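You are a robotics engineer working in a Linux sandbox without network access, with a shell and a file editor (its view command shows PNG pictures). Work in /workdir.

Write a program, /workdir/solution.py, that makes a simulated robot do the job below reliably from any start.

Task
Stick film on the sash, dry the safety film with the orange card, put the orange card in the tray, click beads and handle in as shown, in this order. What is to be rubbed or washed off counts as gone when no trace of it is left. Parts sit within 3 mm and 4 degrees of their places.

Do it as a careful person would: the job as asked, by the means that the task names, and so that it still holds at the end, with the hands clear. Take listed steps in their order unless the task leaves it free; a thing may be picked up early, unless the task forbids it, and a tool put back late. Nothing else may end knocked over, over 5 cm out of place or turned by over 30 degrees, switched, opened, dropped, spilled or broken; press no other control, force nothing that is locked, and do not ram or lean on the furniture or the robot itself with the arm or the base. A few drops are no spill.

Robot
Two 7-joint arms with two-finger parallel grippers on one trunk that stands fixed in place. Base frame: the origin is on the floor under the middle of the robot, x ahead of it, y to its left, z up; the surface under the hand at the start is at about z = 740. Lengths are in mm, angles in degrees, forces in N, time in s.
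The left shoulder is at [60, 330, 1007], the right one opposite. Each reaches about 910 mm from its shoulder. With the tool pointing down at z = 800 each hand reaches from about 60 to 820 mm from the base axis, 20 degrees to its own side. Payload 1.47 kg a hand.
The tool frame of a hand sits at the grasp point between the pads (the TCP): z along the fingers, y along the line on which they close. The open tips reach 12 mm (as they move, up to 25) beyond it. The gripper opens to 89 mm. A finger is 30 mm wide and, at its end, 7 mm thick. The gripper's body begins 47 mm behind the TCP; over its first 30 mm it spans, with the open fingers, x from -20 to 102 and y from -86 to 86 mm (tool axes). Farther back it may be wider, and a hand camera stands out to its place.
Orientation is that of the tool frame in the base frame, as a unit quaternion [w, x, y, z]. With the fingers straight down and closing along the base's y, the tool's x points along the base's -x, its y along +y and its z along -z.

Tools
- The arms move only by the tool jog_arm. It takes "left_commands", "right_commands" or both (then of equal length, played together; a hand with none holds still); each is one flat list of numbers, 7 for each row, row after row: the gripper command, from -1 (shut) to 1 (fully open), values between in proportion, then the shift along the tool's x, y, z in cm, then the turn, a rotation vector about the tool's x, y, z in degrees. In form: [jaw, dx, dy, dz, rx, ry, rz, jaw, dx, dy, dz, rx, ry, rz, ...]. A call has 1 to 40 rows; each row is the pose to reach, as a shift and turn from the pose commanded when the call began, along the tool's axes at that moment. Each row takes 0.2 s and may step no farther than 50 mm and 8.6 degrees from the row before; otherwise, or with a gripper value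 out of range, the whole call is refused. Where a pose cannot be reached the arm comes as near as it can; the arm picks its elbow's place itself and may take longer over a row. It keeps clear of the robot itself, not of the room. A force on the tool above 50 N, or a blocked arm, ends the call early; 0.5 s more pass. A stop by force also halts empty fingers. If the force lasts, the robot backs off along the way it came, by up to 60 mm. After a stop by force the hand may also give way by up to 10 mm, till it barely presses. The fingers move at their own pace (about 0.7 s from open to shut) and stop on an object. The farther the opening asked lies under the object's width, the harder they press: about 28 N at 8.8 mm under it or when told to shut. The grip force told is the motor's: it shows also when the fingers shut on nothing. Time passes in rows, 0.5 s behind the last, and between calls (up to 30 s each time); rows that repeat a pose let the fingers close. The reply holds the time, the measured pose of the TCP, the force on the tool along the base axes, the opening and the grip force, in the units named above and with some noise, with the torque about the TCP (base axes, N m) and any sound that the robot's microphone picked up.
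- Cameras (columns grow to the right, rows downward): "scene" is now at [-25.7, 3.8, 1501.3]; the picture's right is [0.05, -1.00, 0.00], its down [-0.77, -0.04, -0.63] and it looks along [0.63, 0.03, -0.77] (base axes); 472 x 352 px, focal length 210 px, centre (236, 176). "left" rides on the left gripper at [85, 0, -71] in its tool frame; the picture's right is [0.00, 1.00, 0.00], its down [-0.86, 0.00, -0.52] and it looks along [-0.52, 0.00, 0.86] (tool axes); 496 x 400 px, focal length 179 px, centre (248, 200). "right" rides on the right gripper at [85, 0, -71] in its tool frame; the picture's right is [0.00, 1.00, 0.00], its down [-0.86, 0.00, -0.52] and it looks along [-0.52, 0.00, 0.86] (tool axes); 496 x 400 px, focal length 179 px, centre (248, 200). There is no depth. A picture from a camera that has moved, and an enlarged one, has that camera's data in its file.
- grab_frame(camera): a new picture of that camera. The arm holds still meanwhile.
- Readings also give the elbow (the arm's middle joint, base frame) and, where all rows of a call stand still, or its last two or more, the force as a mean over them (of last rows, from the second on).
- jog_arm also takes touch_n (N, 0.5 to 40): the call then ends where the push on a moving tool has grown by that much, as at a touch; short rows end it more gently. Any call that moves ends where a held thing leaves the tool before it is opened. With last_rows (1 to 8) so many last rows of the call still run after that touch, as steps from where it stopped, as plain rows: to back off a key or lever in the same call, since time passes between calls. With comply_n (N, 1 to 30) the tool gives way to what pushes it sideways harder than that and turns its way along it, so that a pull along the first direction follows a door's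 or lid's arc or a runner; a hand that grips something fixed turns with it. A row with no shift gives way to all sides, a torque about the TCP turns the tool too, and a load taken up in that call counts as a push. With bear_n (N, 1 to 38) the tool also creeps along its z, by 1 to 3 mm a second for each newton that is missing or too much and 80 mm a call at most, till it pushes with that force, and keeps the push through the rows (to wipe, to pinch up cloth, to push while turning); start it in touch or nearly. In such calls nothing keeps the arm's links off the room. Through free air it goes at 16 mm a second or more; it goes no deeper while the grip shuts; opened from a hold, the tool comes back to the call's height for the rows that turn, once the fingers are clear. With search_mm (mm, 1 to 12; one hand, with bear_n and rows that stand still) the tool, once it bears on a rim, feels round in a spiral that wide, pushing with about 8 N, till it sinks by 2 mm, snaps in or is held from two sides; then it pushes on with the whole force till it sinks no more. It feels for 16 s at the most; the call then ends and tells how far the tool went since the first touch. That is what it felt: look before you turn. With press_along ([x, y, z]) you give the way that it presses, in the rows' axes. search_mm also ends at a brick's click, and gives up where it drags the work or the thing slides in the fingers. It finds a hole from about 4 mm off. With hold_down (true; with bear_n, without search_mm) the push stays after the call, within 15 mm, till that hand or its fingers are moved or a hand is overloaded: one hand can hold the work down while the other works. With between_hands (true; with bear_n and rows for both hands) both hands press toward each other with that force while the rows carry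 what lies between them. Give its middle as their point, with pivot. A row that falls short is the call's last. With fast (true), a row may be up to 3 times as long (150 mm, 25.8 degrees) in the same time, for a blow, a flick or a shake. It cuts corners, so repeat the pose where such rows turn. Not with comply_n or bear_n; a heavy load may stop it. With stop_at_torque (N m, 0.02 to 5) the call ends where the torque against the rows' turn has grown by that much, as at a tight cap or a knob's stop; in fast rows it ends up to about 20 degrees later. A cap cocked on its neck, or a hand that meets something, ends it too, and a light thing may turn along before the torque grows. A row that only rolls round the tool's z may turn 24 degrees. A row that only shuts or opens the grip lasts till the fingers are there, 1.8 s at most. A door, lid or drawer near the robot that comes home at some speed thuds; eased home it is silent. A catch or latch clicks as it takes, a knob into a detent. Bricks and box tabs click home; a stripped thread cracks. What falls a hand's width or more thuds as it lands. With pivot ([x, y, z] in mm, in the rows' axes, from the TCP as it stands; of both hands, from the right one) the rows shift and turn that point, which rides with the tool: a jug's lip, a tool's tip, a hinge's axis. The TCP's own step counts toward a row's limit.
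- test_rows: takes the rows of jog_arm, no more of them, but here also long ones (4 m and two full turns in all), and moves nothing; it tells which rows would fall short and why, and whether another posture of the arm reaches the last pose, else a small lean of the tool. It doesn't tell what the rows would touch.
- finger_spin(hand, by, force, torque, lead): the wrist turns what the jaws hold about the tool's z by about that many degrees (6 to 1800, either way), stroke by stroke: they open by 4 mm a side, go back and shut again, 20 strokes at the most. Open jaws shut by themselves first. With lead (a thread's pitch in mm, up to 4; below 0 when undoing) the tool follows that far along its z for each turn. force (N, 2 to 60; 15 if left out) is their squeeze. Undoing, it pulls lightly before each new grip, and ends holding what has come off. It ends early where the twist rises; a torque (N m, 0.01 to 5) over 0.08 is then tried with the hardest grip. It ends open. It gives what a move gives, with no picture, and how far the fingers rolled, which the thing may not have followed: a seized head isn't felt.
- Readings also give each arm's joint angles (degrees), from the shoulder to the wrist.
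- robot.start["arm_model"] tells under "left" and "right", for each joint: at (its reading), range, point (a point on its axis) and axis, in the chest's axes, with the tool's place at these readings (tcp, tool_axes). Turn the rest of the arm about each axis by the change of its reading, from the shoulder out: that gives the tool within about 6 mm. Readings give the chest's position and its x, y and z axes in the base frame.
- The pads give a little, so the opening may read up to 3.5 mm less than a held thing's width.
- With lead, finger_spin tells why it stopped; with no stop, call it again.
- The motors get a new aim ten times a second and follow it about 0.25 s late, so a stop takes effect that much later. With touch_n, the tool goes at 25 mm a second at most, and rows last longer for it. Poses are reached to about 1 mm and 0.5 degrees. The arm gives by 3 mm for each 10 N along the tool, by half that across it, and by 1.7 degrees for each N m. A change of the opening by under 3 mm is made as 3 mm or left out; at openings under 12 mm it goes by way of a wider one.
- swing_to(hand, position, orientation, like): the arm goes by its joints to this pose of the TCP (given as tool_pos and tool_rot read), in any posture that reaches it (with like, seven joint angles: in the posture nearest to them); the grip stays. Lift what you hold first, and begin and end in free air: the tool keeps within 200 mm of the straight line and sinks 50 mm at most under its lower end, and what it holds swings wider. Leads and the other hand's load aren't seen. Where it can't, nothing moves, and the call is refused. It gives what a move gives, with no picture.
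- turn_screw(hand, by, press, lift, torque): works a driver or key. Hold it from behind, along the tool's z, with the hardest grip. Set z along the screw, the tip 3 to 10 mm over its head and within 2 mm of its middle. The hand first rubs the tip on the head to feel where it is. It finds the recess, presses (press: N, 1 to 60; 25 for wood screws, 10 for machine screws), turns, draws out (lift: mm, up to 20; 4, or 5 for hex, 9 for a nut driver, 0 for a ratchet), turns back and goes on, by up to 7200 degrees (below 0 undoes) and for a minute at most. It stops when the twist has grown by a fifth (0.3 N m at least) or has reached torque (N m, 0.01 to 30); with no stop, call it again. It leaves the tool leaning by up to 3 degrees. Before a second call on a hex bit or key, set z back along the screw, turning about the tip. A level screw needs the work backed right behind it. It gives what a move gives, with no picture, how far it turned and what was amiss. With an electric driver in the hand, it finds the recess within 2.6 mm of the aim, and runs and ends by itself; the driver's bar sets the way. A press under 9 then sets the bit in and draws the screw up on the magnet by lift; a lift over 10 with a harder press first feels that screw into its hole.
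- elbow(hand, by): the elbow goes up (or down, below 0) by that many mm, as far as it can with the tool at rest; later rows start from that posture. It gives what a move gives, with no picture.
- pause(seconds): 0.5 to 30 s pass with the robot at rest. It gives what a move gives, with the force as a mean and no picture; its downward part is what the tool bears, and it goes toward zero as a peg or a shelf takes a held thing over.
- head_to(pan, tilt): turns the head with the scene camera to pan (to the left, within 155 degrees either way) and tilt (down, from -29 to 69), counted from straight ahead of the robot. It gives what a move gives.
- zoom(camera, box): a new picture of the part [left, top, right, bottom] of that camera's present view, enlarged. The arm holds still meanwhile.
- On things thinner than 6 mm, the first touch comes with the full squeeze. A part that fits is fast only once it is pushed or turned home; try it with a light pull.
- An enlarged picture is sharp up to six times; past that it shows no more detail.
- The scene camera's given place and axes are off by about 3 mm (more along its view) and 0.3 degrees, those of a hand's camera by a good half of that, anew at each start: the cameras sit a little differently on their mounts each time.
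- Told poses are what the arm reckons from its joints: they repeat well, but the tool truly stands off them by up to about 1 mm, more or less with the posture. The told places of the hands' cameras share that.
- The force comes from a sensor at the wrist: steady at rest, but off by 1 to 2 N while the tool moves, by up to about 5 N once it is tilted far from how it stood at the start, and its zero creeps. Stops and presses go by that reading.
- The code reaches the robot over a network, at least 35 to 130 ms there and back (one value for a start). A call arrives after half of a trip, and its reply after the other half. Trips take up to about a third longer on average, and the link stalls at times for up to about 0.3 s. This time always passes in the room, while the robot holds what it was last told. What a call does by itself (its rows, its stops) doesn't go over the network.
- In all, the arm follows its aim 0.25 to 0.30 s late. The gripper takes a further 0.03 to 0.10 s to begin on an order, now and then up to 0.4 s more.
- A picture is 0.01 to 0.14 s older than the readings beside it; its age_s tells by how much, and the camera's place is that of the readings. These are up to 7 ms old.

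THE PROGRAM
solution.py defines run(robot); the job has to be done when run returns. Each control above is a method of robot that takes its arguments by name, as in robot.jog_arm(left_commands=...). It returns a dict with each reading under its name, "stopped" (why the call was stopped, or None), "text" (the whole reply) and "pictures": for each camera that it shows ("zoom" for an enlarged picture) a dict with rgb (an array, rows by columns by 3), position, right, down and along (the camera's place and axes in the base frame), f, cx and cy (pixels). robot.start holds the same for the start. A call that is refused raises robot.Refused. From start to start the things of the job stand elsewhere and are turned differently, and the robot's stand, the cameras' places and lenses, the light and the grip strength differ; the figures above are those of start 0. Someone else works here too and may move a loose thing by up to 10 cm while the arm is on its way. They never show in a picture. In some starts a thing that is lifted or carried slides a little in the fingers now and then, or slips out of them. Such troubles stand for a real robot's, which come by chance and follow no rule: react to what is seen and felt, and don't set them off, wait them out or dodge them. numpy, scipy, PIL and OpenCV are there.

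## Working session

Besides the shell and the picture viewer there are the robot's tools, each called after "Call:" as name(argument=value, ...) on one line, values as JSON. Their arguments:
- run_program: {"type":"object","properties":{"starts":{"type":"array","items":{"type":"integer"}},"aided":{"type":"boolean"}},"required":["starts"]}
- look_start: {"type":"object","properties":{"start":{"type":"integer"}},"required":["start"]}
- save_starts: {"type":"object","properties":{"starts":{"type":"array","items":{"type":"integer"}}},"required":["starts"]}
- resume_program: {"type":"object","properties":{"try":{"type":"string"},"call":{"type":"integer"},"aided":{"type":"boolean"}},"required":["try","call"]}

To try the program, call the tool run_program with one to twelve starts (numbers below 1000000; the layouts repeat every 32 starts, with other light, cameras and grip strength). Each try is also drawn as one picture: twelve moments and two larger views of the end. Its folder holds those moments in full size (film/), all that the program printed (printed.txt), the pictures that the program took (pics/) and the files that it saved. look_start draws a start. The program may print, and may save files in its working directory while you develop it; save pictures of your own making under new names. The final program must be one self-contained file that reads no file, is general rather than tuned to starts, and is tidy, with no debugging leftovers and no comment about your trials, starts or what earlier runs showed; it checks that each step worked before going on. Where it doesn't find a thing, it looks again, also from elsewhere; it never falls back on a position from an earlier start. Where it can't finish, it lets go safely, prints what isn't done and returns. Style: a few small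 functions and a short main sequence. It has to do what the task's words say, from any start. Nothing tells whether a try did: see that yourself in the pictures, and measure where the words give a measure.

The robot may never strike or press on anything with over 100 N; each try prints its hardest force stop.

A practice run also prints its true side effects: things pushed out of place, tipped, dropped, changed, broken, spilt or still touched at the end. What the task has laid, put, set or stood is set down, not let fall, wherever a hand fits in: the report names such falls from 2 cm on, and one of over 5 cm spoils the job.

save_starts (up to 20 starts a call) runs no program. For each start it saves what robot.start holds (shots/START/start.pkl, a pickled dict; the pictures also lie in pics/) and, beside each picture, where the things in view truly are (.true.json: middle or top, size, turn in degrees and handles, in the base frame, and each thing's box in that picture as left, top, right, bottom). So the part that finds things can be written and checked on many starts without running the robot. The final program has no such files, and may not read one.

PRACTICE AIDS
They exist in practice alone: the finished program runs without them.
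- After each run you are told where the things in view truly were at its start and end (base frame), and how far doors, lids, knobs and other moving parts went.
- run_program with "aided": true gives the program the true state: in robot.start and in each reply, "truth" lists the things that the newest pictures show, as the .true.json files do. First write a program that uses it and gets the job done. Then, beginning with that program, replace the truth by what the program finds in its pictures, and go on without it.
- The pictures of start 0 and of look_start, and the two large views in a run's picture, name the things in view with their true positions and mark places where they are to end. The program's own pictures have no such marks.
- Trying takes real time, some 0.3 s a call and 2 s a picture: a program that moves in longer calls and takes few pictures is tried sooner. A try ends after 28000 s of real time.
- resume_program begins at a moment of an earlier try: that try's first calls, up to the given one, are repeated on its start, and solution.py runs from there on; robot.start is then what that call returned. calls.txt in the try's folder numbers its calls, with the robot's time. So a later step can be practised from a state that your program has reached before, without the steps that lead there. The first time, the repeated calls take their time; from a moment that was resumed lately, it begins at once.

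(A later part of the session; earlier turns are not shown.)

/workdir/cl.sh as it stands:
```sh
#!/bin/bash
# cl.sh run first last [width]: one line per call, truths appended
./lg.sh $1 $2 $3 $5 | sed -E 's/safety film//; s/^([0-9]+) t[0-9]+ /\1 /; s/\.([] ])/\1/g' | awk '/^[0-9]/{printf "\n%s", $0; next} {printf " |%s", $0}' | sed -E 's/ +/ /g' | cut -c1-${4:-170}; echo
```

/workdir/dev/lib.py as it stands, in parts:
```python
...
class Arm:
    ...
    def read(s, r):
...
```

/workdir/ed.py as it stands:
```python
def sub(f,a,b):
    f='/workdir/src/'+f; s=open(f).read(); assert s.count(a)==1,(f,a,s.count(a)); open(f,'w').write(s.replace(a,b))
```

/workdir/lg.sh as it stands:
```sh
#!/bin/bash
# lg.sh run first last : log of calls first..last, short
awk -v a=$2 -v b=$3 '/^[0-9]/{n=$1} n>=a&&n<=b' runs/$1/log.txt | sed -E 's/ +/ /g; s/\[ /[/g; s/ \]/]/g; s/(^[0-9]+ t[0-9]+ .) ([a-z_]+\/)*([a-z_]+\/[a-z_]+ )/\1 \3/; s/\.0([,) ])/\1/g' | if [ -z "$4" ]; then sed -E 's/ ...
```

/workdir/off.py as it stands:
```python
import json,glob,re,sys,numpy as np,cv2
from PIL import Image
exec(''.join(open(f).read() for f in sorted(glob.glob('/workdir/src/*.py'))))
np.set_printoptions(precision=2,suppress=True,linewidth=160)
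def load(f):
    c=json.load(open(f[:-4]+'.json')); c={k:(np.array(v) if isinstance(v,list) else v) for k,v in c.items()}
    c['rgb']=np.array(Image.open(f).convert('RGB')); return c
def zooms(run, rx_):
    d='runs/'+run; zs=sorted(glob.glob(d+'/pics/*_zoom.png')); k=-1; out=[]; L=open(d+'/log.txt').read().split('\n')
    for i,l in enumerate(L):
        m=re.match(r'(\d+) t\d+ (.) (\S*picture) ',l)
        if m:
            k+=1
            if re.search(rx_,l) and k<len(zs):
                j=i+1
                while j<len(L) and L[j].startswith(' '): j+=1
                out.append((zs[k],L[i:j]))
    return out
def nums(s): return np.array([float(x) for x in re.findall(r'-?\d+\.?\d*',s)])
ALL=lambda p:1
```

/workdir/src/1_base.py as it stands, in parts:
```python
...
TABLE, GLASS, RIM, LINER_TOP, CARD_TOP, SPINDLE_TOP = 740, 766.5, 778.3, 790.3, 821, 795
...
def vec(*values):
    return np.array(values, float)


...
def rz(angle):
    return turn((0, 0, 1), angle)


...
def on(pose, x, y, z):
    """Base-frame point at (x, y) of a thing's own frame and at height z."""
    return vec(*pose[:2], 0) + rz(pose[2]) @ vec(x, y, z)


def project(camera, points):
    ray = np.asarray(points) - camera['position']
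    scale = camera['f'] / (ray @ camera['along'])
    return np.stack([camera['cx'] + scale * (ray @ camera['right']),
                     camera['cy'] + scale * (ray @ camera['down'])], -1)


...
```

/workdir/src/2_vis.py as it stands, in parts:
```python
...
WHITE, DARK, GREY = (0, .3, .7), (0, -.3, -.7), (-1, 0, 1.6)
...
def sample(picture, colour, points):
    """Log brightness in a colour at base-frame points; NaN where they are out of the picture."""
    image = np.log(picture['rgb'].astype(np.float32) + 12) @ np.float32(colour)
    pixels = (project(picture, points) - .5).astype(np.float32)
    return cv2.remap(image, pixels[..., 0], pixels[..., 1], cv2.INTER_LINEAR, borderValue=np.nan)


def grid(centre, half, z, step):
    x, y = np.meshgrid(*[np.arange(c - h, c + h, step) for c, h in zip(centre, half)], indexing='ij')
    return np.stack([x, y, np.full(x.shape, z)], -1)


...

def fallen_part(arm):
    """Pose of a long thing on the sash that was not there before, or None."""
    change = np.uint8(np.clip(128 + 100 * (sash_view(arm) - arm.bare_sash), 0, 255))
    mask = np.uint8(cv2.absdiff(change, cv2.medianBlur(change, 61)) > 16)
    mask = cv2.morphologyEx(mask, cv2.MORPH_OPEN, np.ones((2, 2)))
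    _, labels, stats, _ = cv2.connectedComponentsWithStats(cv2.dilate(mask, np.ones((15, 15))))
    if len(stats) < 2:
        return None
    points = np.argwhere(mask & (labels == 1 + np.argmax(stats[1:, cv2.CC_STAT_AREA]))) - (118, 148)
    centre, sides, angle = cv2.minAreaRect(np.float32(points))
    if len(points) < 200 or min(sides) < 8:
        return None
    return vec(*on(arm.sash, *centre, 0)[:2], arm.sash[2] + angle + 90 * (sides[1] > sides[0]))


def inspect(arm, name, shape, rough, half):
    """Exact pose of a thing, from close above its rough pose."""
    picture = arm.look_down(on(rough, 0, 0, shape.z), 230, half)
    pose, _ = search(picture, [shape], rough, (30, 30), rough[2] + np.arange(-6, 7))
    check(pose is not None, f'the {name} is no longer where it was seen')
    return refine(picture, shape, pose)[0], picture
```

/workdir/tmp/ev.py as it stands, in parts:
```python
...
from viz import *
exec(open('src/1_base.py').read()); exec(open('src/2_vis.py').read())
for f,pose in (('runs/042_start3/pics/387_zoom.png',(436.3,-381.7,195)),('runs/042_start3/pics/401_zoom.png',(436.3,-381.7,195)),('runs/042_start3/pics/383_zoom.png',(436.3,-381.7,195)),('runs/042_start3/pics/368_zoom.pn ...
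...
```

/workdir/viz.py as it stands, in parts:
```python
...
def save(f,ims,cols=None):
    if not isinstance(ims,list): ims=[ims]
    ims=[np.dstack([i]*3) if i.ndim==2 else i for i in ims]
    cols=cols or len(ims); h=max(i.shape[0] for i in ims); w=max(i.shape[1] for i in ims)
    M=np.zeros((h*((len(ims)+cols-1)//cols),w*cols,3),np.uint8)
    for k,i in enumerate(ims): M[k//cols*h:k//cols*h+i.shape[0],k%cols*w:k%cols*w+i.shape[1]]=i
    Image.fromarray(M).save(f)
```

Call:
run_program(starts=[69,73,74], aided=true)

```text
start 69: the program ran to its end; ended at 374 s after 250 calls; force stops 1, the hardest at 50 N; side effects: none; picture: runs/049_start69/film.png
truly, at the start (base frame, mm): safety film middle [594.0, 260.0, 790.0], turned -90.0 degrees; orange card middle [413.0, 185.0, 785.0], turned -90.0 degrees; tray top [455.0, 372.0, 744.0], turned -56.0 degrees; long bead middle [480.0, -505.0, 745.0], turned -166.0 degrees; short bead middle [395.0, -396.0, 745.0], turned 136.0 degrees; long bead middle [758.0, -383.0, 745.0], turned -26.0 degrees; short bead middle [533.0, -356.0, 745.0], turned 79.0 degrees; sash handle middle [625.0, -327.0, 749.0], turned -94.0 degrees; small sash middle [540.0, -50.0, 773.0], turned -90.0 degrees; drip tray middle [455.0, 372.0, 751.0], turned -56.0 degrees
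truly, at the end (base frame, mm): safety film middle [594.0, 260.0, 790.0], turned -90.0 degrees; orange card middle [413.0, 185.0, 785.0], turned -90.0 degrees; tray top [455.0, 372.0, 744.0], turned -56.0 degrees; long bead middle [605.0, -50.0, 777.0], turned 90.0 degrees; short bead middle [395.0, -396.0, 745.0], turned 136.0 degrees; long bead middle [496.0, -278.0, 745.0], turned -180.0 degrees; short bead middle [539.0, -357.0, 745.0], turned 79.0 degrees; sash handle middle [624.0, -327.0, 749.0], turned -94.0 degrees; small sash middle [540.0, -50.0, 773.0], turned -90.0 degrees; drip tray middle [455.0, 372.0, 751.0], turned -56.0 degrees; sash leaflet middle [784.0, -56.0, 873.0], turned -89.0 degrees

start 73: the program ran to its end; ended at 685 s after 465 calls; force stops 0; side effects: none; picture: runs/049_start73/film.png
truly, at the start (base frame, mm): safety film middle [694.0, 310.0, 790.0], turned -90.0 degrees; orange card middle [513.0, 235.0, 785.0], turned -90.0 degrees; tray top [521.0, 414.0, 744.0], turned -102.0 degrees; long bead middle [560.0, -447.0, 745.0], turned -78.0 degrees; short bead middle [799.0, -334.0, 745.0], turned -170.0 degrees; long bead middle [674.0, -205.0, 745.0], turned -175.0 degrees; short bead middle [705.0, -311.0, 745.0], turned -143.0 degrees; sash handle middle [479.0, -224.0, 749.0], turned -102.0 degrees; drip tray middle [521.0, 414.0, 751.0], turned -102.0 degrees
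truly, at the end (base frame, mm): safety film middle [694.0, 310.0, 790.0], turned -90.0 degrees; orange card middle [513.0, 235.0, 785.0], turned -90.0 degrees; tray top [521.0, 414.0, 744.0], turned -102.0 degrees; long bead middle [599.0, -8.0, 781.0], turned -14.0 degrees; short bead middle [748.0, -340.0, 745.0], turned -162.0 degrees; long bead middle [704.0, 0.0, 777.0], turned 90.0 degrees; short bead middle [679.0, -322.0, 745.0], turned -154.0 degrees; sash handle middle [479.0, -224.0, 749.0], turned -102.0 degrees; small sash middle [640.0, 0.0, 773.0], turned -90.0 degrees; drip tray middle [521.0, 414.0, 751.0], turned -102.0 degrees; sash leaflet middle [924.0, -18.0, 873.0], turned -89.0 degrees

start 74: the program ran to its end; ended at 490 s after 321 calls; force stops 0; side effects: none; picture: runs/049_start74/film.png
truly, at the start (base frame, mm): safety film middle [644.0, 160.0, 790.0], turned -90.0 degrees; orange card middle [463.0, 85.0, 785.0], turned -90.0 degrees; tray top [462.0, 248.0, 744.0], turned -81.0 degrees; long bead middle [508.0, -594.0, 745.0], turned -180.0 degrees; short bead middle [706.0, -483.0, 745.0], turned -129.0 degrees; long bead middle [490.0, -348.0, 745.0], turned 176.0 degrees; short bead middle [436.0, -445.0, 745.0], turned 58.0 degrees; sash handle middle [524.0, -453.0, 749.0], turned 84.0 degrees; drip tray middle [462.0, 248.0, 751.0], turned -81.0 degrees; small sash middle [590.0, -150.0, 773.0], turned -90.0 degrees
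truly, at the end (base frame, mm): safety film middle [644.0, 160.0, 790.0], turned -90.0 degrees; orange card middle [463.0, 85.0, 785.0], turned -90.0 degrees; tray top [462.0, 248.0, 744.0], turned -81.0 degrees; long bead middle [655.0, -151.0, 777.0], turned 90.0 degrees; short bead middle [706.0, -483.0, 745.0], turned -129.0 degrees; long bead middle [495.0, -346.0, 750.0], turned 176.0 degrees; short bead middle [417.0, -433.0, 745.0], turned 57.0 degrees; sash handle middle [524.0, -453.0, 749.0], turned 84.0 degrees; small sash middle [590.0, -151.0, 773.0], turned -90.0 degrees; drip tray middle [462.0, 248.0, 751.0], turned -81.0 degrees
```

```bash
cd /workdir && cat > rs.sh <<'E'
#!/bin/bash
# rescue summary
./cl.sh $1 1 900 400 | awk '/DROPPED/{on=1} on' | grep -E "clear_sash/(feel|grip|is_fast|press)|FALLEN|FREE_SIDE|DROPPED|drop/grip|set_down/(grip|press)|stopped|FAILED" | sed -E 's/ rel \[[^]]*\]//g; s/ ?\| T (\([^|]*|orange[^|]*|tray[^|]*)//g; s/ r (clear_sash\/|fallen_part\/|sash_view\/)/ /; s/\{[^}]*\} //' | grep -v "gap 3[78][.0-9]* *$" | cut -c1-${2:-190}
E
chmod +x rs.sh; ./rs.sh 049_start69; echo; ./rs.sh 049_start73 | head -70
```

```text
97 r park/swing [299.9 -449.7 1050] F [0 0 0] gap 50 | DROPPED
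100 r look_down/picture [471.1 -50.3 1070.9] F [0 0 0] gap 50 | FALLEN_PART [502.83 -74.09 89.63]
104 feel [502.9 -74 794.6] F [0 0 0] gap 38 TOUCH
106 r free_side/press [501.9 -74.2 794.5] F [0 0 0] gap 38 | FREE_SIDE [1 -0.01 -0]
107 grip [502.4 -74.7 794] F [0 0 0] gap 19.9 | T long bead (502, -112, 781) -91 90 (766, 795)
108 is_fast [501.7 -74.9 800.1] F [0 0 0] gap 19.9 | T long bead (501, -112, 787) -91 90 (773, 801)
113 r set_down/press [759.5 -383.4 765.4] F [-6 1 15] gap 19.9 | T long bead (726, -366, 751) 154 90 (740, 762)
114 r set_down/grip [759.4 -383.4 765.4] F [0 0 0] gap 31.5 | T long bead (726, -367, 745) 154 90 (740, 751)
120 r look_down/picture [470.6 -49 1071.2] F [0 0 0] gap 31.9 | FALLEN_PART None
138 r drop/grip [510.4 -163.1 865.9] F [0 0 0] gap 50 | T short bead (510, -155, 784) 180 90 (778, 789)
141 r park/swing [301 -449.3 1050] F [0 0 0] gap 50 | DROPPED
144 r look_down/picture [472 -50.2 1071.1] F [0 0 0] gap 50 | FALLEN_PART [511.72 -155.62 172.27]
148 feel [511.7 -155.4 802.3] F [0 0 0] gap 38 TOUCH | T short bead (510, -155, 784) -61 90 (778, 789)
150 r free_side/press [511.8 -155.5 802.3] F [0 0 0] gap 38 | T short bead (510, -155, 784) -66 90 (778, 789) | FREE_SIDE [0.14 0.99 -0]
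151 grip [512 -155.6 803.2] F [0 -2 2] gap 19.9 | T short bead (510, -155, 784) -95 91 (778, 790)
152 is_fast [512.2 -155.3 808] F [0 0 0] gap 19.9 | T short bead (510, -154, 789) -96 91 (783, 794)
157 r set_down/press [534.6 -357.1 764.9] F [-4 0 12] gap 19.9 | T short bead (533, -356, 746) -94 91 (740, 751)
158 r set_down/grip [534 -358.4 765] F [0 0 0] gap 31.9 
164 r look_down/picture [472.5 -50.9 1070.3] F [0 0 0] gap 31.9 | FALLEN_PART None
185 r drop/grip [481 -188.9 861] F [0 0 0] gap 50 | T long bead (496, -278, 745) -180 90 (740, 751)
188 r park/swing [300.5 -450.7 1049.5] F [0 0 0] gap 50 | DROPPED
191 r look_down/picture [470.8 -48.9 1071.4] F [0 0 0] gap 50 | FALLEN_PART None
209 r drop/grip [537.5 -59.9 906.4] F [0 0 0] gap 50 thud | T short bead (541, -44, 772) -55 90 (766, 777)
210 r park/swing [299.5 -449.8 1049.5] F [0 0 0] gap 50 | DROPPED
213 r look_down/picture [472.3 -51 1071.1] F [0 0 0] gap 50 | FALLEN_PART [530.52 -35.29 145.37]
217 feel [531.3 -34.7 800.5] F [0 0 0] gap 38 TOUCH | T short bead (541, -44, 772) -110 90 (766, 777)
219 r free_side/press [530.9 -34.4 800.3] F [1 -1 2] gap 38 | T short bead (541, -44, 772) -115 90 (766, 778) | FREE_SIDE [0.57 0.82 -0]
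220 grip [530.4 -34.2 801.5] F [0 -1 2] gap 0 stopped in row 1 (right hand): the force on the tool passed its limit at 50 N (the readings are from after the stop); the commanded pose | T sho
221 grip [530.3 -33.1 801.5] F [0 0 0] gap 38 | T short bead (543, -37, 772) 57 90 (766, 777)
227 press [542 -18.6 801.5] F [-1 0 2] gap 0 | T short bead (544, -33, 772) 62 89 (766, 778)
232 r look_down/picture [472 -50.5 1071.1] F [0 0 0] gap 0 | FALLEN_PART [540.26 -30.26 146.43]
237 grip [540.1 -30.2 791.3] F [0 0 1] gap 19.9 | T short bead (544, -32, 772) 27 90 (767, 778)
238 is_fast [539.7 -30.5 797.6] F [0 0 0] gap 19.9 | T short bead (544, -32, 779) 30 90 (773, 785)
243 r set_down/press [533.4 -356.8 764.8] F [-5 0 14] gap 19.9 | T short bead (539, -357, 746) 40 90 (740, 752)
244 r set_down/grip [533.9 -356.8 764.5] F [0 0 0] gap 31.9 | T short bead (539, -357, 745) 79 90 (740, 751)
250 r look_down/picture [471.1 -48.5 1071.6] F [0 0 0] gap 31.9 | FALLEN_PART None

115 r park/swing [299.9 -450 1049.7] F [0 0 0] gap 50.1 | DROPPED
118 r look_down/picture [570.8 0.7 1070.5] F [0 0 0] gap 50.1 | FALLEN_PART [608.26 -106.87 165.78]
122 feel [608 -107.1 802.1] F [0 0 1] gap 38 TOUCH
124 r free_side/press [608.2 -107 802.2] F [0 0 1] gap 38 | FREE_SIDE [0.24 0.97 -0]
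125 grip [608.7 -107 803.4] F [0 0 1] gap 20 | T long bead (596, -104, 784) -14 90 (778, 790)
126 is_fast [608 -107.8 808] F [0 0 0] gap 20 | T long bead (596, -105, 789) -14 90 (783, 794)
131 r set_down/press [560.6 -446.8 766.1] F [-3 0 13] gap 20 | T long bead (558, -435, 745) -77 90 (740, 751)
132 r set_down/grip [560.5 -446.7 766.2] F [0 0 0] gap 32 | T long bead (558, -434, 745) -77 90 (740, 751)
138 r look_down/picture [569.8 1.2 1071.2] F [0 0 0] gap 32 | FALLEN_PART None
167 r free_side/press [697.1 -312.2 773.2] F [-1 0 3] gap 27.9 | T short bead (742, -342, 745) -168 90 (740, 751) | T short bead (698, -312, 745) -154 90 (740, 751) | FREE_SIDE [-0.88 -0.48 
189 r drop/grip [667 -126.3 875.2] F [0 0 0] gap 50.1 | T short bead (668, -121, 784) -94 90 (778, 789)
192 r park/swing [299.4 -450.1 1049] F [0 0 0] gap 50.1 | DROPPED
195 r look_down/picture [570.5 1.1 1070.4] F [0 0 0] gap 50.1 | FALLEN_PART [666.93 -117.19 178.98]
200 grip [666.5 -116.5 791.8] F [0 1 0] gap 35.2 | T short bead (668, -121, 784) 93 90 (779, 790) | T long bead (704, 1, 778) 90 0 (767, 788)
201 grip [666.4 -116.6 791.8] F [0 0 0] gap 37.6 | T short bead (667, -121, 784) -82 90 (778, 789) | T long bead (704, 0, 777) 90 0 (767, 787)
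207 press [668.1 -116.6 813.2] F [0 0 3] gap 0 | T short bead (668, -121, 784) 113 90 (778, 789)
212 r look_down/picture [571.8 0.4 1072.1] F [0 0 0] gap 0 | FALLEN_PART [674.46 -117.31 178.7]
217 grip [674.1 -116.9 791.3] F [0 2 1] gap 35.2 | T short bead (667, -121, 784) 77 90 (779, 790)
218 grip [674.1 -118.2 791.1] F [0 0 0] gap 37.6 | T short bead (667, -122, 784) -48 90 (778, 789)
224 press [675.1 -116.8 813.2] F [-1 0 3] gap 0 | T short bead (667, -121, 784) 87 90 (778, 789)
229 r look_down/picture [570.4 1.5 1071.8] F [0 0 0] gap 0 | FALLEN_PART [675.97 -60.38 88.46]
233 feel [676.7 -35.7 811.2] F [0 0 1] gap 38 TOUCH | T short bead (667, -121, 784) -30 90 (778, 789) | T long bead (704, 0, 777) 90 0 (767, 788)
235 r free_side/press [677 -35.6 810.9] F [-1 0 3] gap 38 | T short bead (667, -121, 784) -34 90 (778, 789) | FREE_SIDE [-1 0.03 -0]
236 grip [676.2 -35.8 808.8] F [0 0 0] gap 0 
237 grip [675.7 -35.5 808.7] F [-2 0 0] gap 38 | T short bead (668, -121, 784) -54 90 (778, 789) | T long bead (705, 0, 777) 90 0 (767, 788)
243 press [657.7 -34.8 790.2] F [1 0 3] gap 0 | T short bead (668, -121, 784) -80 90 (778, 789)
249 r look_down/picture [570.9 0 1071.4] F [0 0 0] gap 0 | FALLEN_PART [667.46 -116.96 178.48]
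253 feel [693.6 -117.5 810.9] F [0 0 1] gap 38 TOUCH | T short bead (668, -121, 784) -73 90 (778, 789)
255 r free_side/press [693.5 -117.7 811.1] F [-1 0 3] gap 38 | FREE_SIDE [-0.02 -1 -0]
256 grip [694.3 -118 813.3] F [0 -1 6] gap 0 | T short bead (668, -113, 784) -66 90 (778, 789)
257 grip [693.9 -118.3 813.3] F [0 0 0] gap 38 | T short bead (668, -112, 784) -80 90 (778, 789)
264 press [692.4 -137.5 808.6] F [0 0 0] gap 0 | T short bead (668, -113, 784) -87 90 (778, 789)
269 r look_down/picture [571 0.7 1070.7] F [0 0 0] gap 0 | FALLEN_PART [666.81 -113.25 180.18]
273 feel [667.5 -112.9 802.4] F [0 0 1] gap 38 TOUCH | T short bead (668, -113, 784) -83 90 (778, 789)
275 r free_side/press [667.3 -113 802] F [0 0 2] gap 38 | FREE_SIDE [0 1 -0]
276 grip [667.8 -113 803.3] F [0 -1 6] gap 20 | T short bead (669, -114, 784) -111 90 (778, 790)
277 is_fast [666.7 -113 807.6] F [0 0 0] gap 20 | T short bead (668, -114, 788) -47 90 (783, 794)
282 r set_down/press [746.3 -341.6 767.4] F [-2 1 13] gap 20 | T short bead (747, -342, 745) -167 89 (740, 751)
283 r set_down/grip [746.2 -342.7 767.8] F [0 0 0] gap 32 | T short bead (747, -342, 745) -162 90 (740, 751)
304 r drop/grip [597.8 17.3 871.6] F [0 0 0] gap 50.1 | T long bead (597, 2, 782) 9 85 (766, 798)
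307 r park/swing [299.4 -450.5 1050] F [0 0 0] gap 50.1 | DROPPED
310 r look_down/picture [570.8 -1.9 1070.2] F [0 0 0] gap 50.1 | FALLEN_PART [597.92 20.47 22.9]
314 feel [598.1 20.6 811.9] F [0 0 1] gap 38 TOUCH | T long bead (598, 3, 782) 9 89 (766, 798)
316 r free_side/press [597.8 20.3 811.8] F [1 0 3] gap 38 | T long bead (598, 3, 782) 9 91 (766, 798) | FREE_SIDE [-0.39 0.92 -0]
317 grip [597.4 20 811.8] F [1 0 2] gap 0 | T long bead (595, 9, 782) 8 91 (766, 797)
318 grip [597.3 20.6 811] F [0 0 1] gap 38 | T long bead (599, -1, 781) -2 90 (766, 796)
324 press [590.6 39.1 793.1] F [0 0 0] gap 0 | T long bead (599, 0, 781) -4 90 (766, 796)
329 r look_down/picture [570.9 0.6 1071.2] F [0 0 0] gap 0 | FALLEN_PART [608.38 24.57 180.18]
333 feel [609.1 25.1 811] F [0 0 1] gap 38 TOUCH | T long bead (599, 1, 781) -4 90 (766, 796)
335 r free_side/press [609 25.2 811] F [0 0 3] gap 38 | FREE_SIDE [-0.01 1 -0]
336 grip [608.1 24.7 810] F [0 0 0] gap 0 | T long bead (599, 5, 781) -6 89 (766, 796)
337 grip [608.7 24.9 810.9] F [0 0 2] gap 38 | T long bead (599, -2, 781) -4 90 (766, 796)
343 press [608.2 43.1 790.1] F [0 -2 3] gap 0 
348 r look_down/picture [571.1 -0.2 1071.3] F [1 0 0] gap 0 | FALLEN_PART [607.3 22.01 3.49]
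352 feel [632.7 23.7 808.7] F [1 0 1] gap 38 TOUCH
354 r free_side/press [632.5 23.3 808.5] F [1 0 2] gap 38 | FREE_SIDE [-0.06 1 -0]
355 grip [632.5 23.3 808.4] F [0 0 0] gap 0 
356 grip [632.5 23.3 808.5] F [0 0 1] gap 38 | T long bead (599, -3, 781) -4 90 (766, 796)
362 press [631.5 43.2 790.2] F [0 -1 3] gap 0 
367 r look_down/picture [570.2 -0.5 1072.2] F [0 0 0] gap 0 | FALLEN_PART [607.9 21.74 2.26]
371 feel [582.7 20.9 813.4] F [0 0 1] gap 38 TOUCH
373 r free_side/press [582.7 21.3 813.4] F [0 0 0] gap 38 | FREE_SIDE [-0.04 1 -0]
374 grip [582.7 21 813.8] F [0 0 0] gap 0 | T long bead (599, -1, 781) -5 89 (766, 796)
375 grip [582.7 20.9 813.8] F [0 0 0] gap 38 | T long bead (599, -3, 781) -5 90 (766, 796)
381 press [582.1 40.4 802.2] F [0 -1 3] gap 0 | T long bead (599, -2, 781) -6 89 (766, 796)
386 r look_down/picture [570.9 0.1 1071.3] F [0 0 0] gap 0 | FALLEN_PART [608.05 21.99 3.02]
390 feel [608.3 21.9 810.9] F [0 0 1] gap 38 TOUCH
392 r free_side/press [607.8 22.4 811] F [1 0 3] gap 38 | FREE_SIDE [-0.05 1 -0]
393 grip [608 22.3 809.7] F [0 0 0] gap 0 | T long bead (599, 1, 781) -7 89 (766, 796)
394 grip [608 21.9 811.2] F [0 0 2] gap 38 | T long bead (599, -8, 781) -14 89 (766, 796)
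```

```bash
cd /workdir && cat > t1.py <<'E'
from off import *
def view(f,sash):
    points = on(sash, 0, 0, 0) + grid((0, 0), (118, 148), RIM + 8, 1) @ rz(sash[2]).T
    a=load(f); px=(project(a,points)-.5).astype(np.float32)
    return cv2.GaussianBlur(np.nan_to_num(sample(a, WHITE, points)), (7, 7), 1.2), cv2.remap(a['rgb'],px[...,0],px[...,1],cv2.INTER_LINEAR)
rows=[]
for run,sash in (('049_start69',(540,-50,0)),('049_start73',(640,0,0)),('049_start74',(590,-150,0))):
    bare=None; n=0
    for f,ls in zooms(run,'sash_view'):
        v,rgb=view(f,vec(*sash))
        if 'fallen_part' not in ls[0]: bare=v; n=0; continue
        n+=1
        if n>1 or 'None' in ' '.join(ls): continue
        change = np.uint8(np.clip(128 + 100 * (v - bare), 0, 255))
        mask = np.uint8(cv2.absdiff(change, cv2.medianBlur(change, 61)) > 16)
        rows.append(np.vstack([rgb,np.dstack([change]*3),np.dstack([mask*255]*3)]))
im=np.hstack(rows[:10]); print(len(rows))
half=[np.hstack(rows[k:k+5]) for k in (0,5)]
w=max(h.shape[1] for h in half); half=[np.pad(h,((0,0),(0,w-h.shape[1]),(0,0))) for h in half]
Image.fromarray(np.vstack(half)).resize((int(w*.75),int(236*6*.75))).save('tmp/m.png')
E
python3 t1.py
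```

```text
11
```

View /workdir/tmp/m.png

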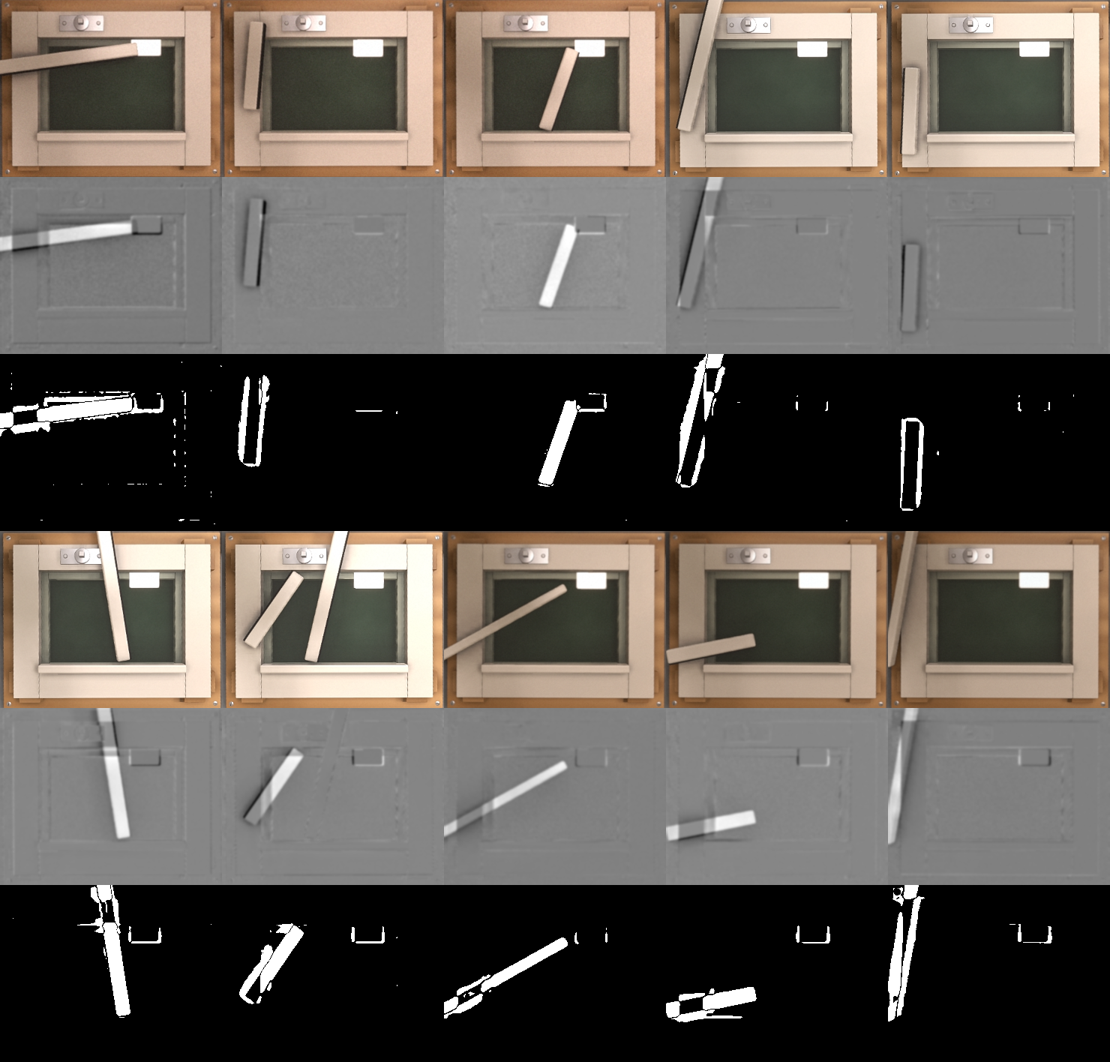

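```bash
cd /workdir && python3 - <<'E'
from ed import sub
s=open('src/2_vis.py').read()
a=s.index('def fallen_part'); b=s.index('def inspect')
sub('2_vis.py',s[a:b],'''def fallen_part(arm):
    """Pose of a long thing on the sash that was not there before, or None."""
    view, near = sash_view(arm), np.ones((5, 5))
    view -= np.median(view - arm.bare_sash)
    change = np.maximum(view - cv2.dilate(arm.bare_sash, near), cv2.erode(arm.bare_sash, near) - view) > .22
    labels = change * cv2.connectedComponents(cv2.dilate(np.uint8(change), np.ones((25, 25))))[1]
    counts = np.bincount(labels.ravel(), change.ravel())
    if counts.max() < 150:
        return None
    dx, dy, x, y = cv2.fitLine(np.float32(np.argwhere(labels == counts.argmax())), cv2.DIST_L2, 0, .01, .01).ravel()
    return vec(*on(arm.sash, x - 118, y - 148, 0)[:2], arm.sash[2] + np.degrees(np.arctan2(dy, dx)))


''')
E
cat > t1.py <<'E'
from off import *
class A: pass
def view(f,sash):
    points = on(sash, 0, 0, 0) + grid((0, 0), (118, 148), RIM + 8, 1) @ rz(sash[2]).T
    a=load(f); px=(project(a,points)-.5).astype(np.float32)
    return cv2.GaussianBlur(np.nan_to_num(sample(a, WHITE, points)), (7, 7), 1.2), cv2.remap(a['rgb'],px[...,0],px[...,1],cv2.INTER_LINEAR)
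rows=[]
for run,sash in (('049_start69',(540,-50,0)),('049_start73',(640,0,0)),('049_start74',(590,-150,0))):
    arm=A(); arm.sash=vec(*sash); n=0
    for f,ls in zooms(run,'sash_view'):
        v,rgb=view(f,arm.sash)
        if 'fallen_part' not in ls[0]: arm.bare_sash=v; n=0; continue
        n+=1
        sash_view=lambda arm: v.copy()
        p=fallen_part(arm)
        near=np.ones((5,5)); w=v-np.median(v-arm.bare_sash); ch=np.maximum(w - cv2.dilate(arm.bare_sash, near), cv2.erode(arm.bare_sash, near) - w)
        if 'None' in ' '.join(ls): print('empty',p,(ch>.22).sum(),(ch>.15).sum(),round(ch.max(),2)); continue
        if n>1: continue
        rgb[ch>.22]=(rgb[ch>.22]*.6+(0,0,100)).astype('uint8')
        if p is not None:
            c=p[:2]-sash[:2]+(118,148); d=rz(p[2])[:2,0]
            cv2.line(rgb,tuple(np.int32(c-40*d)[::-1].tolist()),tuple(np.int32(c+40*d)[::-1].tolist()),(255,0,0),1); cv2.circle(rgb,tuple(np.int32(c)[::-1].tolist()),3,(255,0,0))
        rows.append(rgb)
rows+=[rows[0]*0]*(-len(rows)%4)
Image.fromarray(np.vstack([np.hstack(rows[k:k+4]) for k in range(0,len(rows),4)])).save('tmp/m.png')
E
python3 t1.py
```

```text
Traceback (most recent call last):
  File "/workdir/t1.py", line 15, in <module>
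    p=fallen_part(arm)
  File "<string>", line 443, in fallen_part
  File "<string>", line 436, in sash_view
AttributeError: 'A' object has no attribute 'look_down'
```

View /workdir/tmp/m.png

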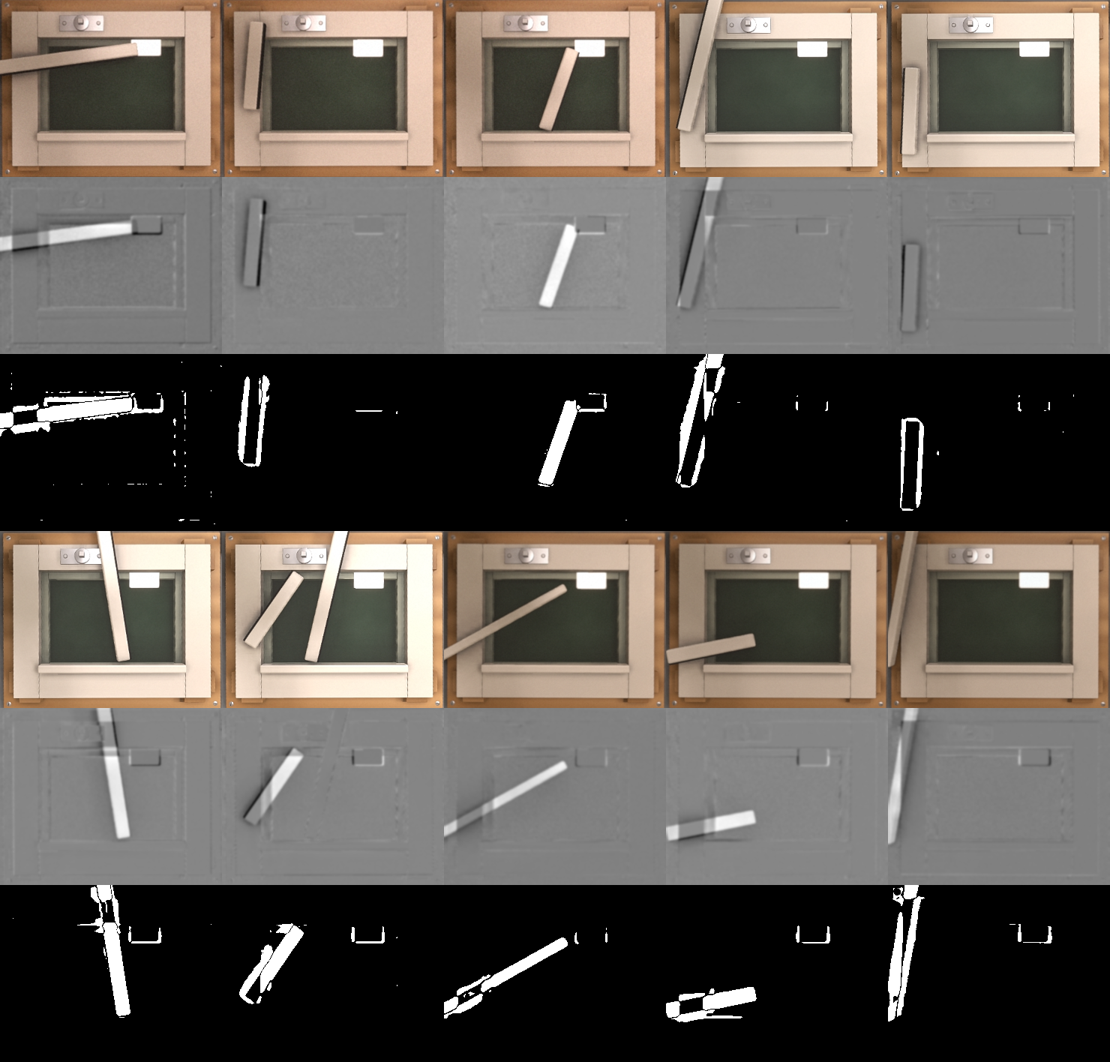

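```bash
cd /workdir && sed -i 's/        sash_view=lambda arm: v.copy()/        import off; off.sash_view=lambda arm: v.copy()/' t1.py && python3 t1.py
```

```text
empty None 26 94 0.25
empty None 0 0 0.14
empty None 0 0 0.09
empty None 0 0 0.07
empty None 0 0 0.14
empty None 0 1 0.16
empty None 0 0 0.08
empty None 0 0 0.13
empty None 0 0 0.08
```

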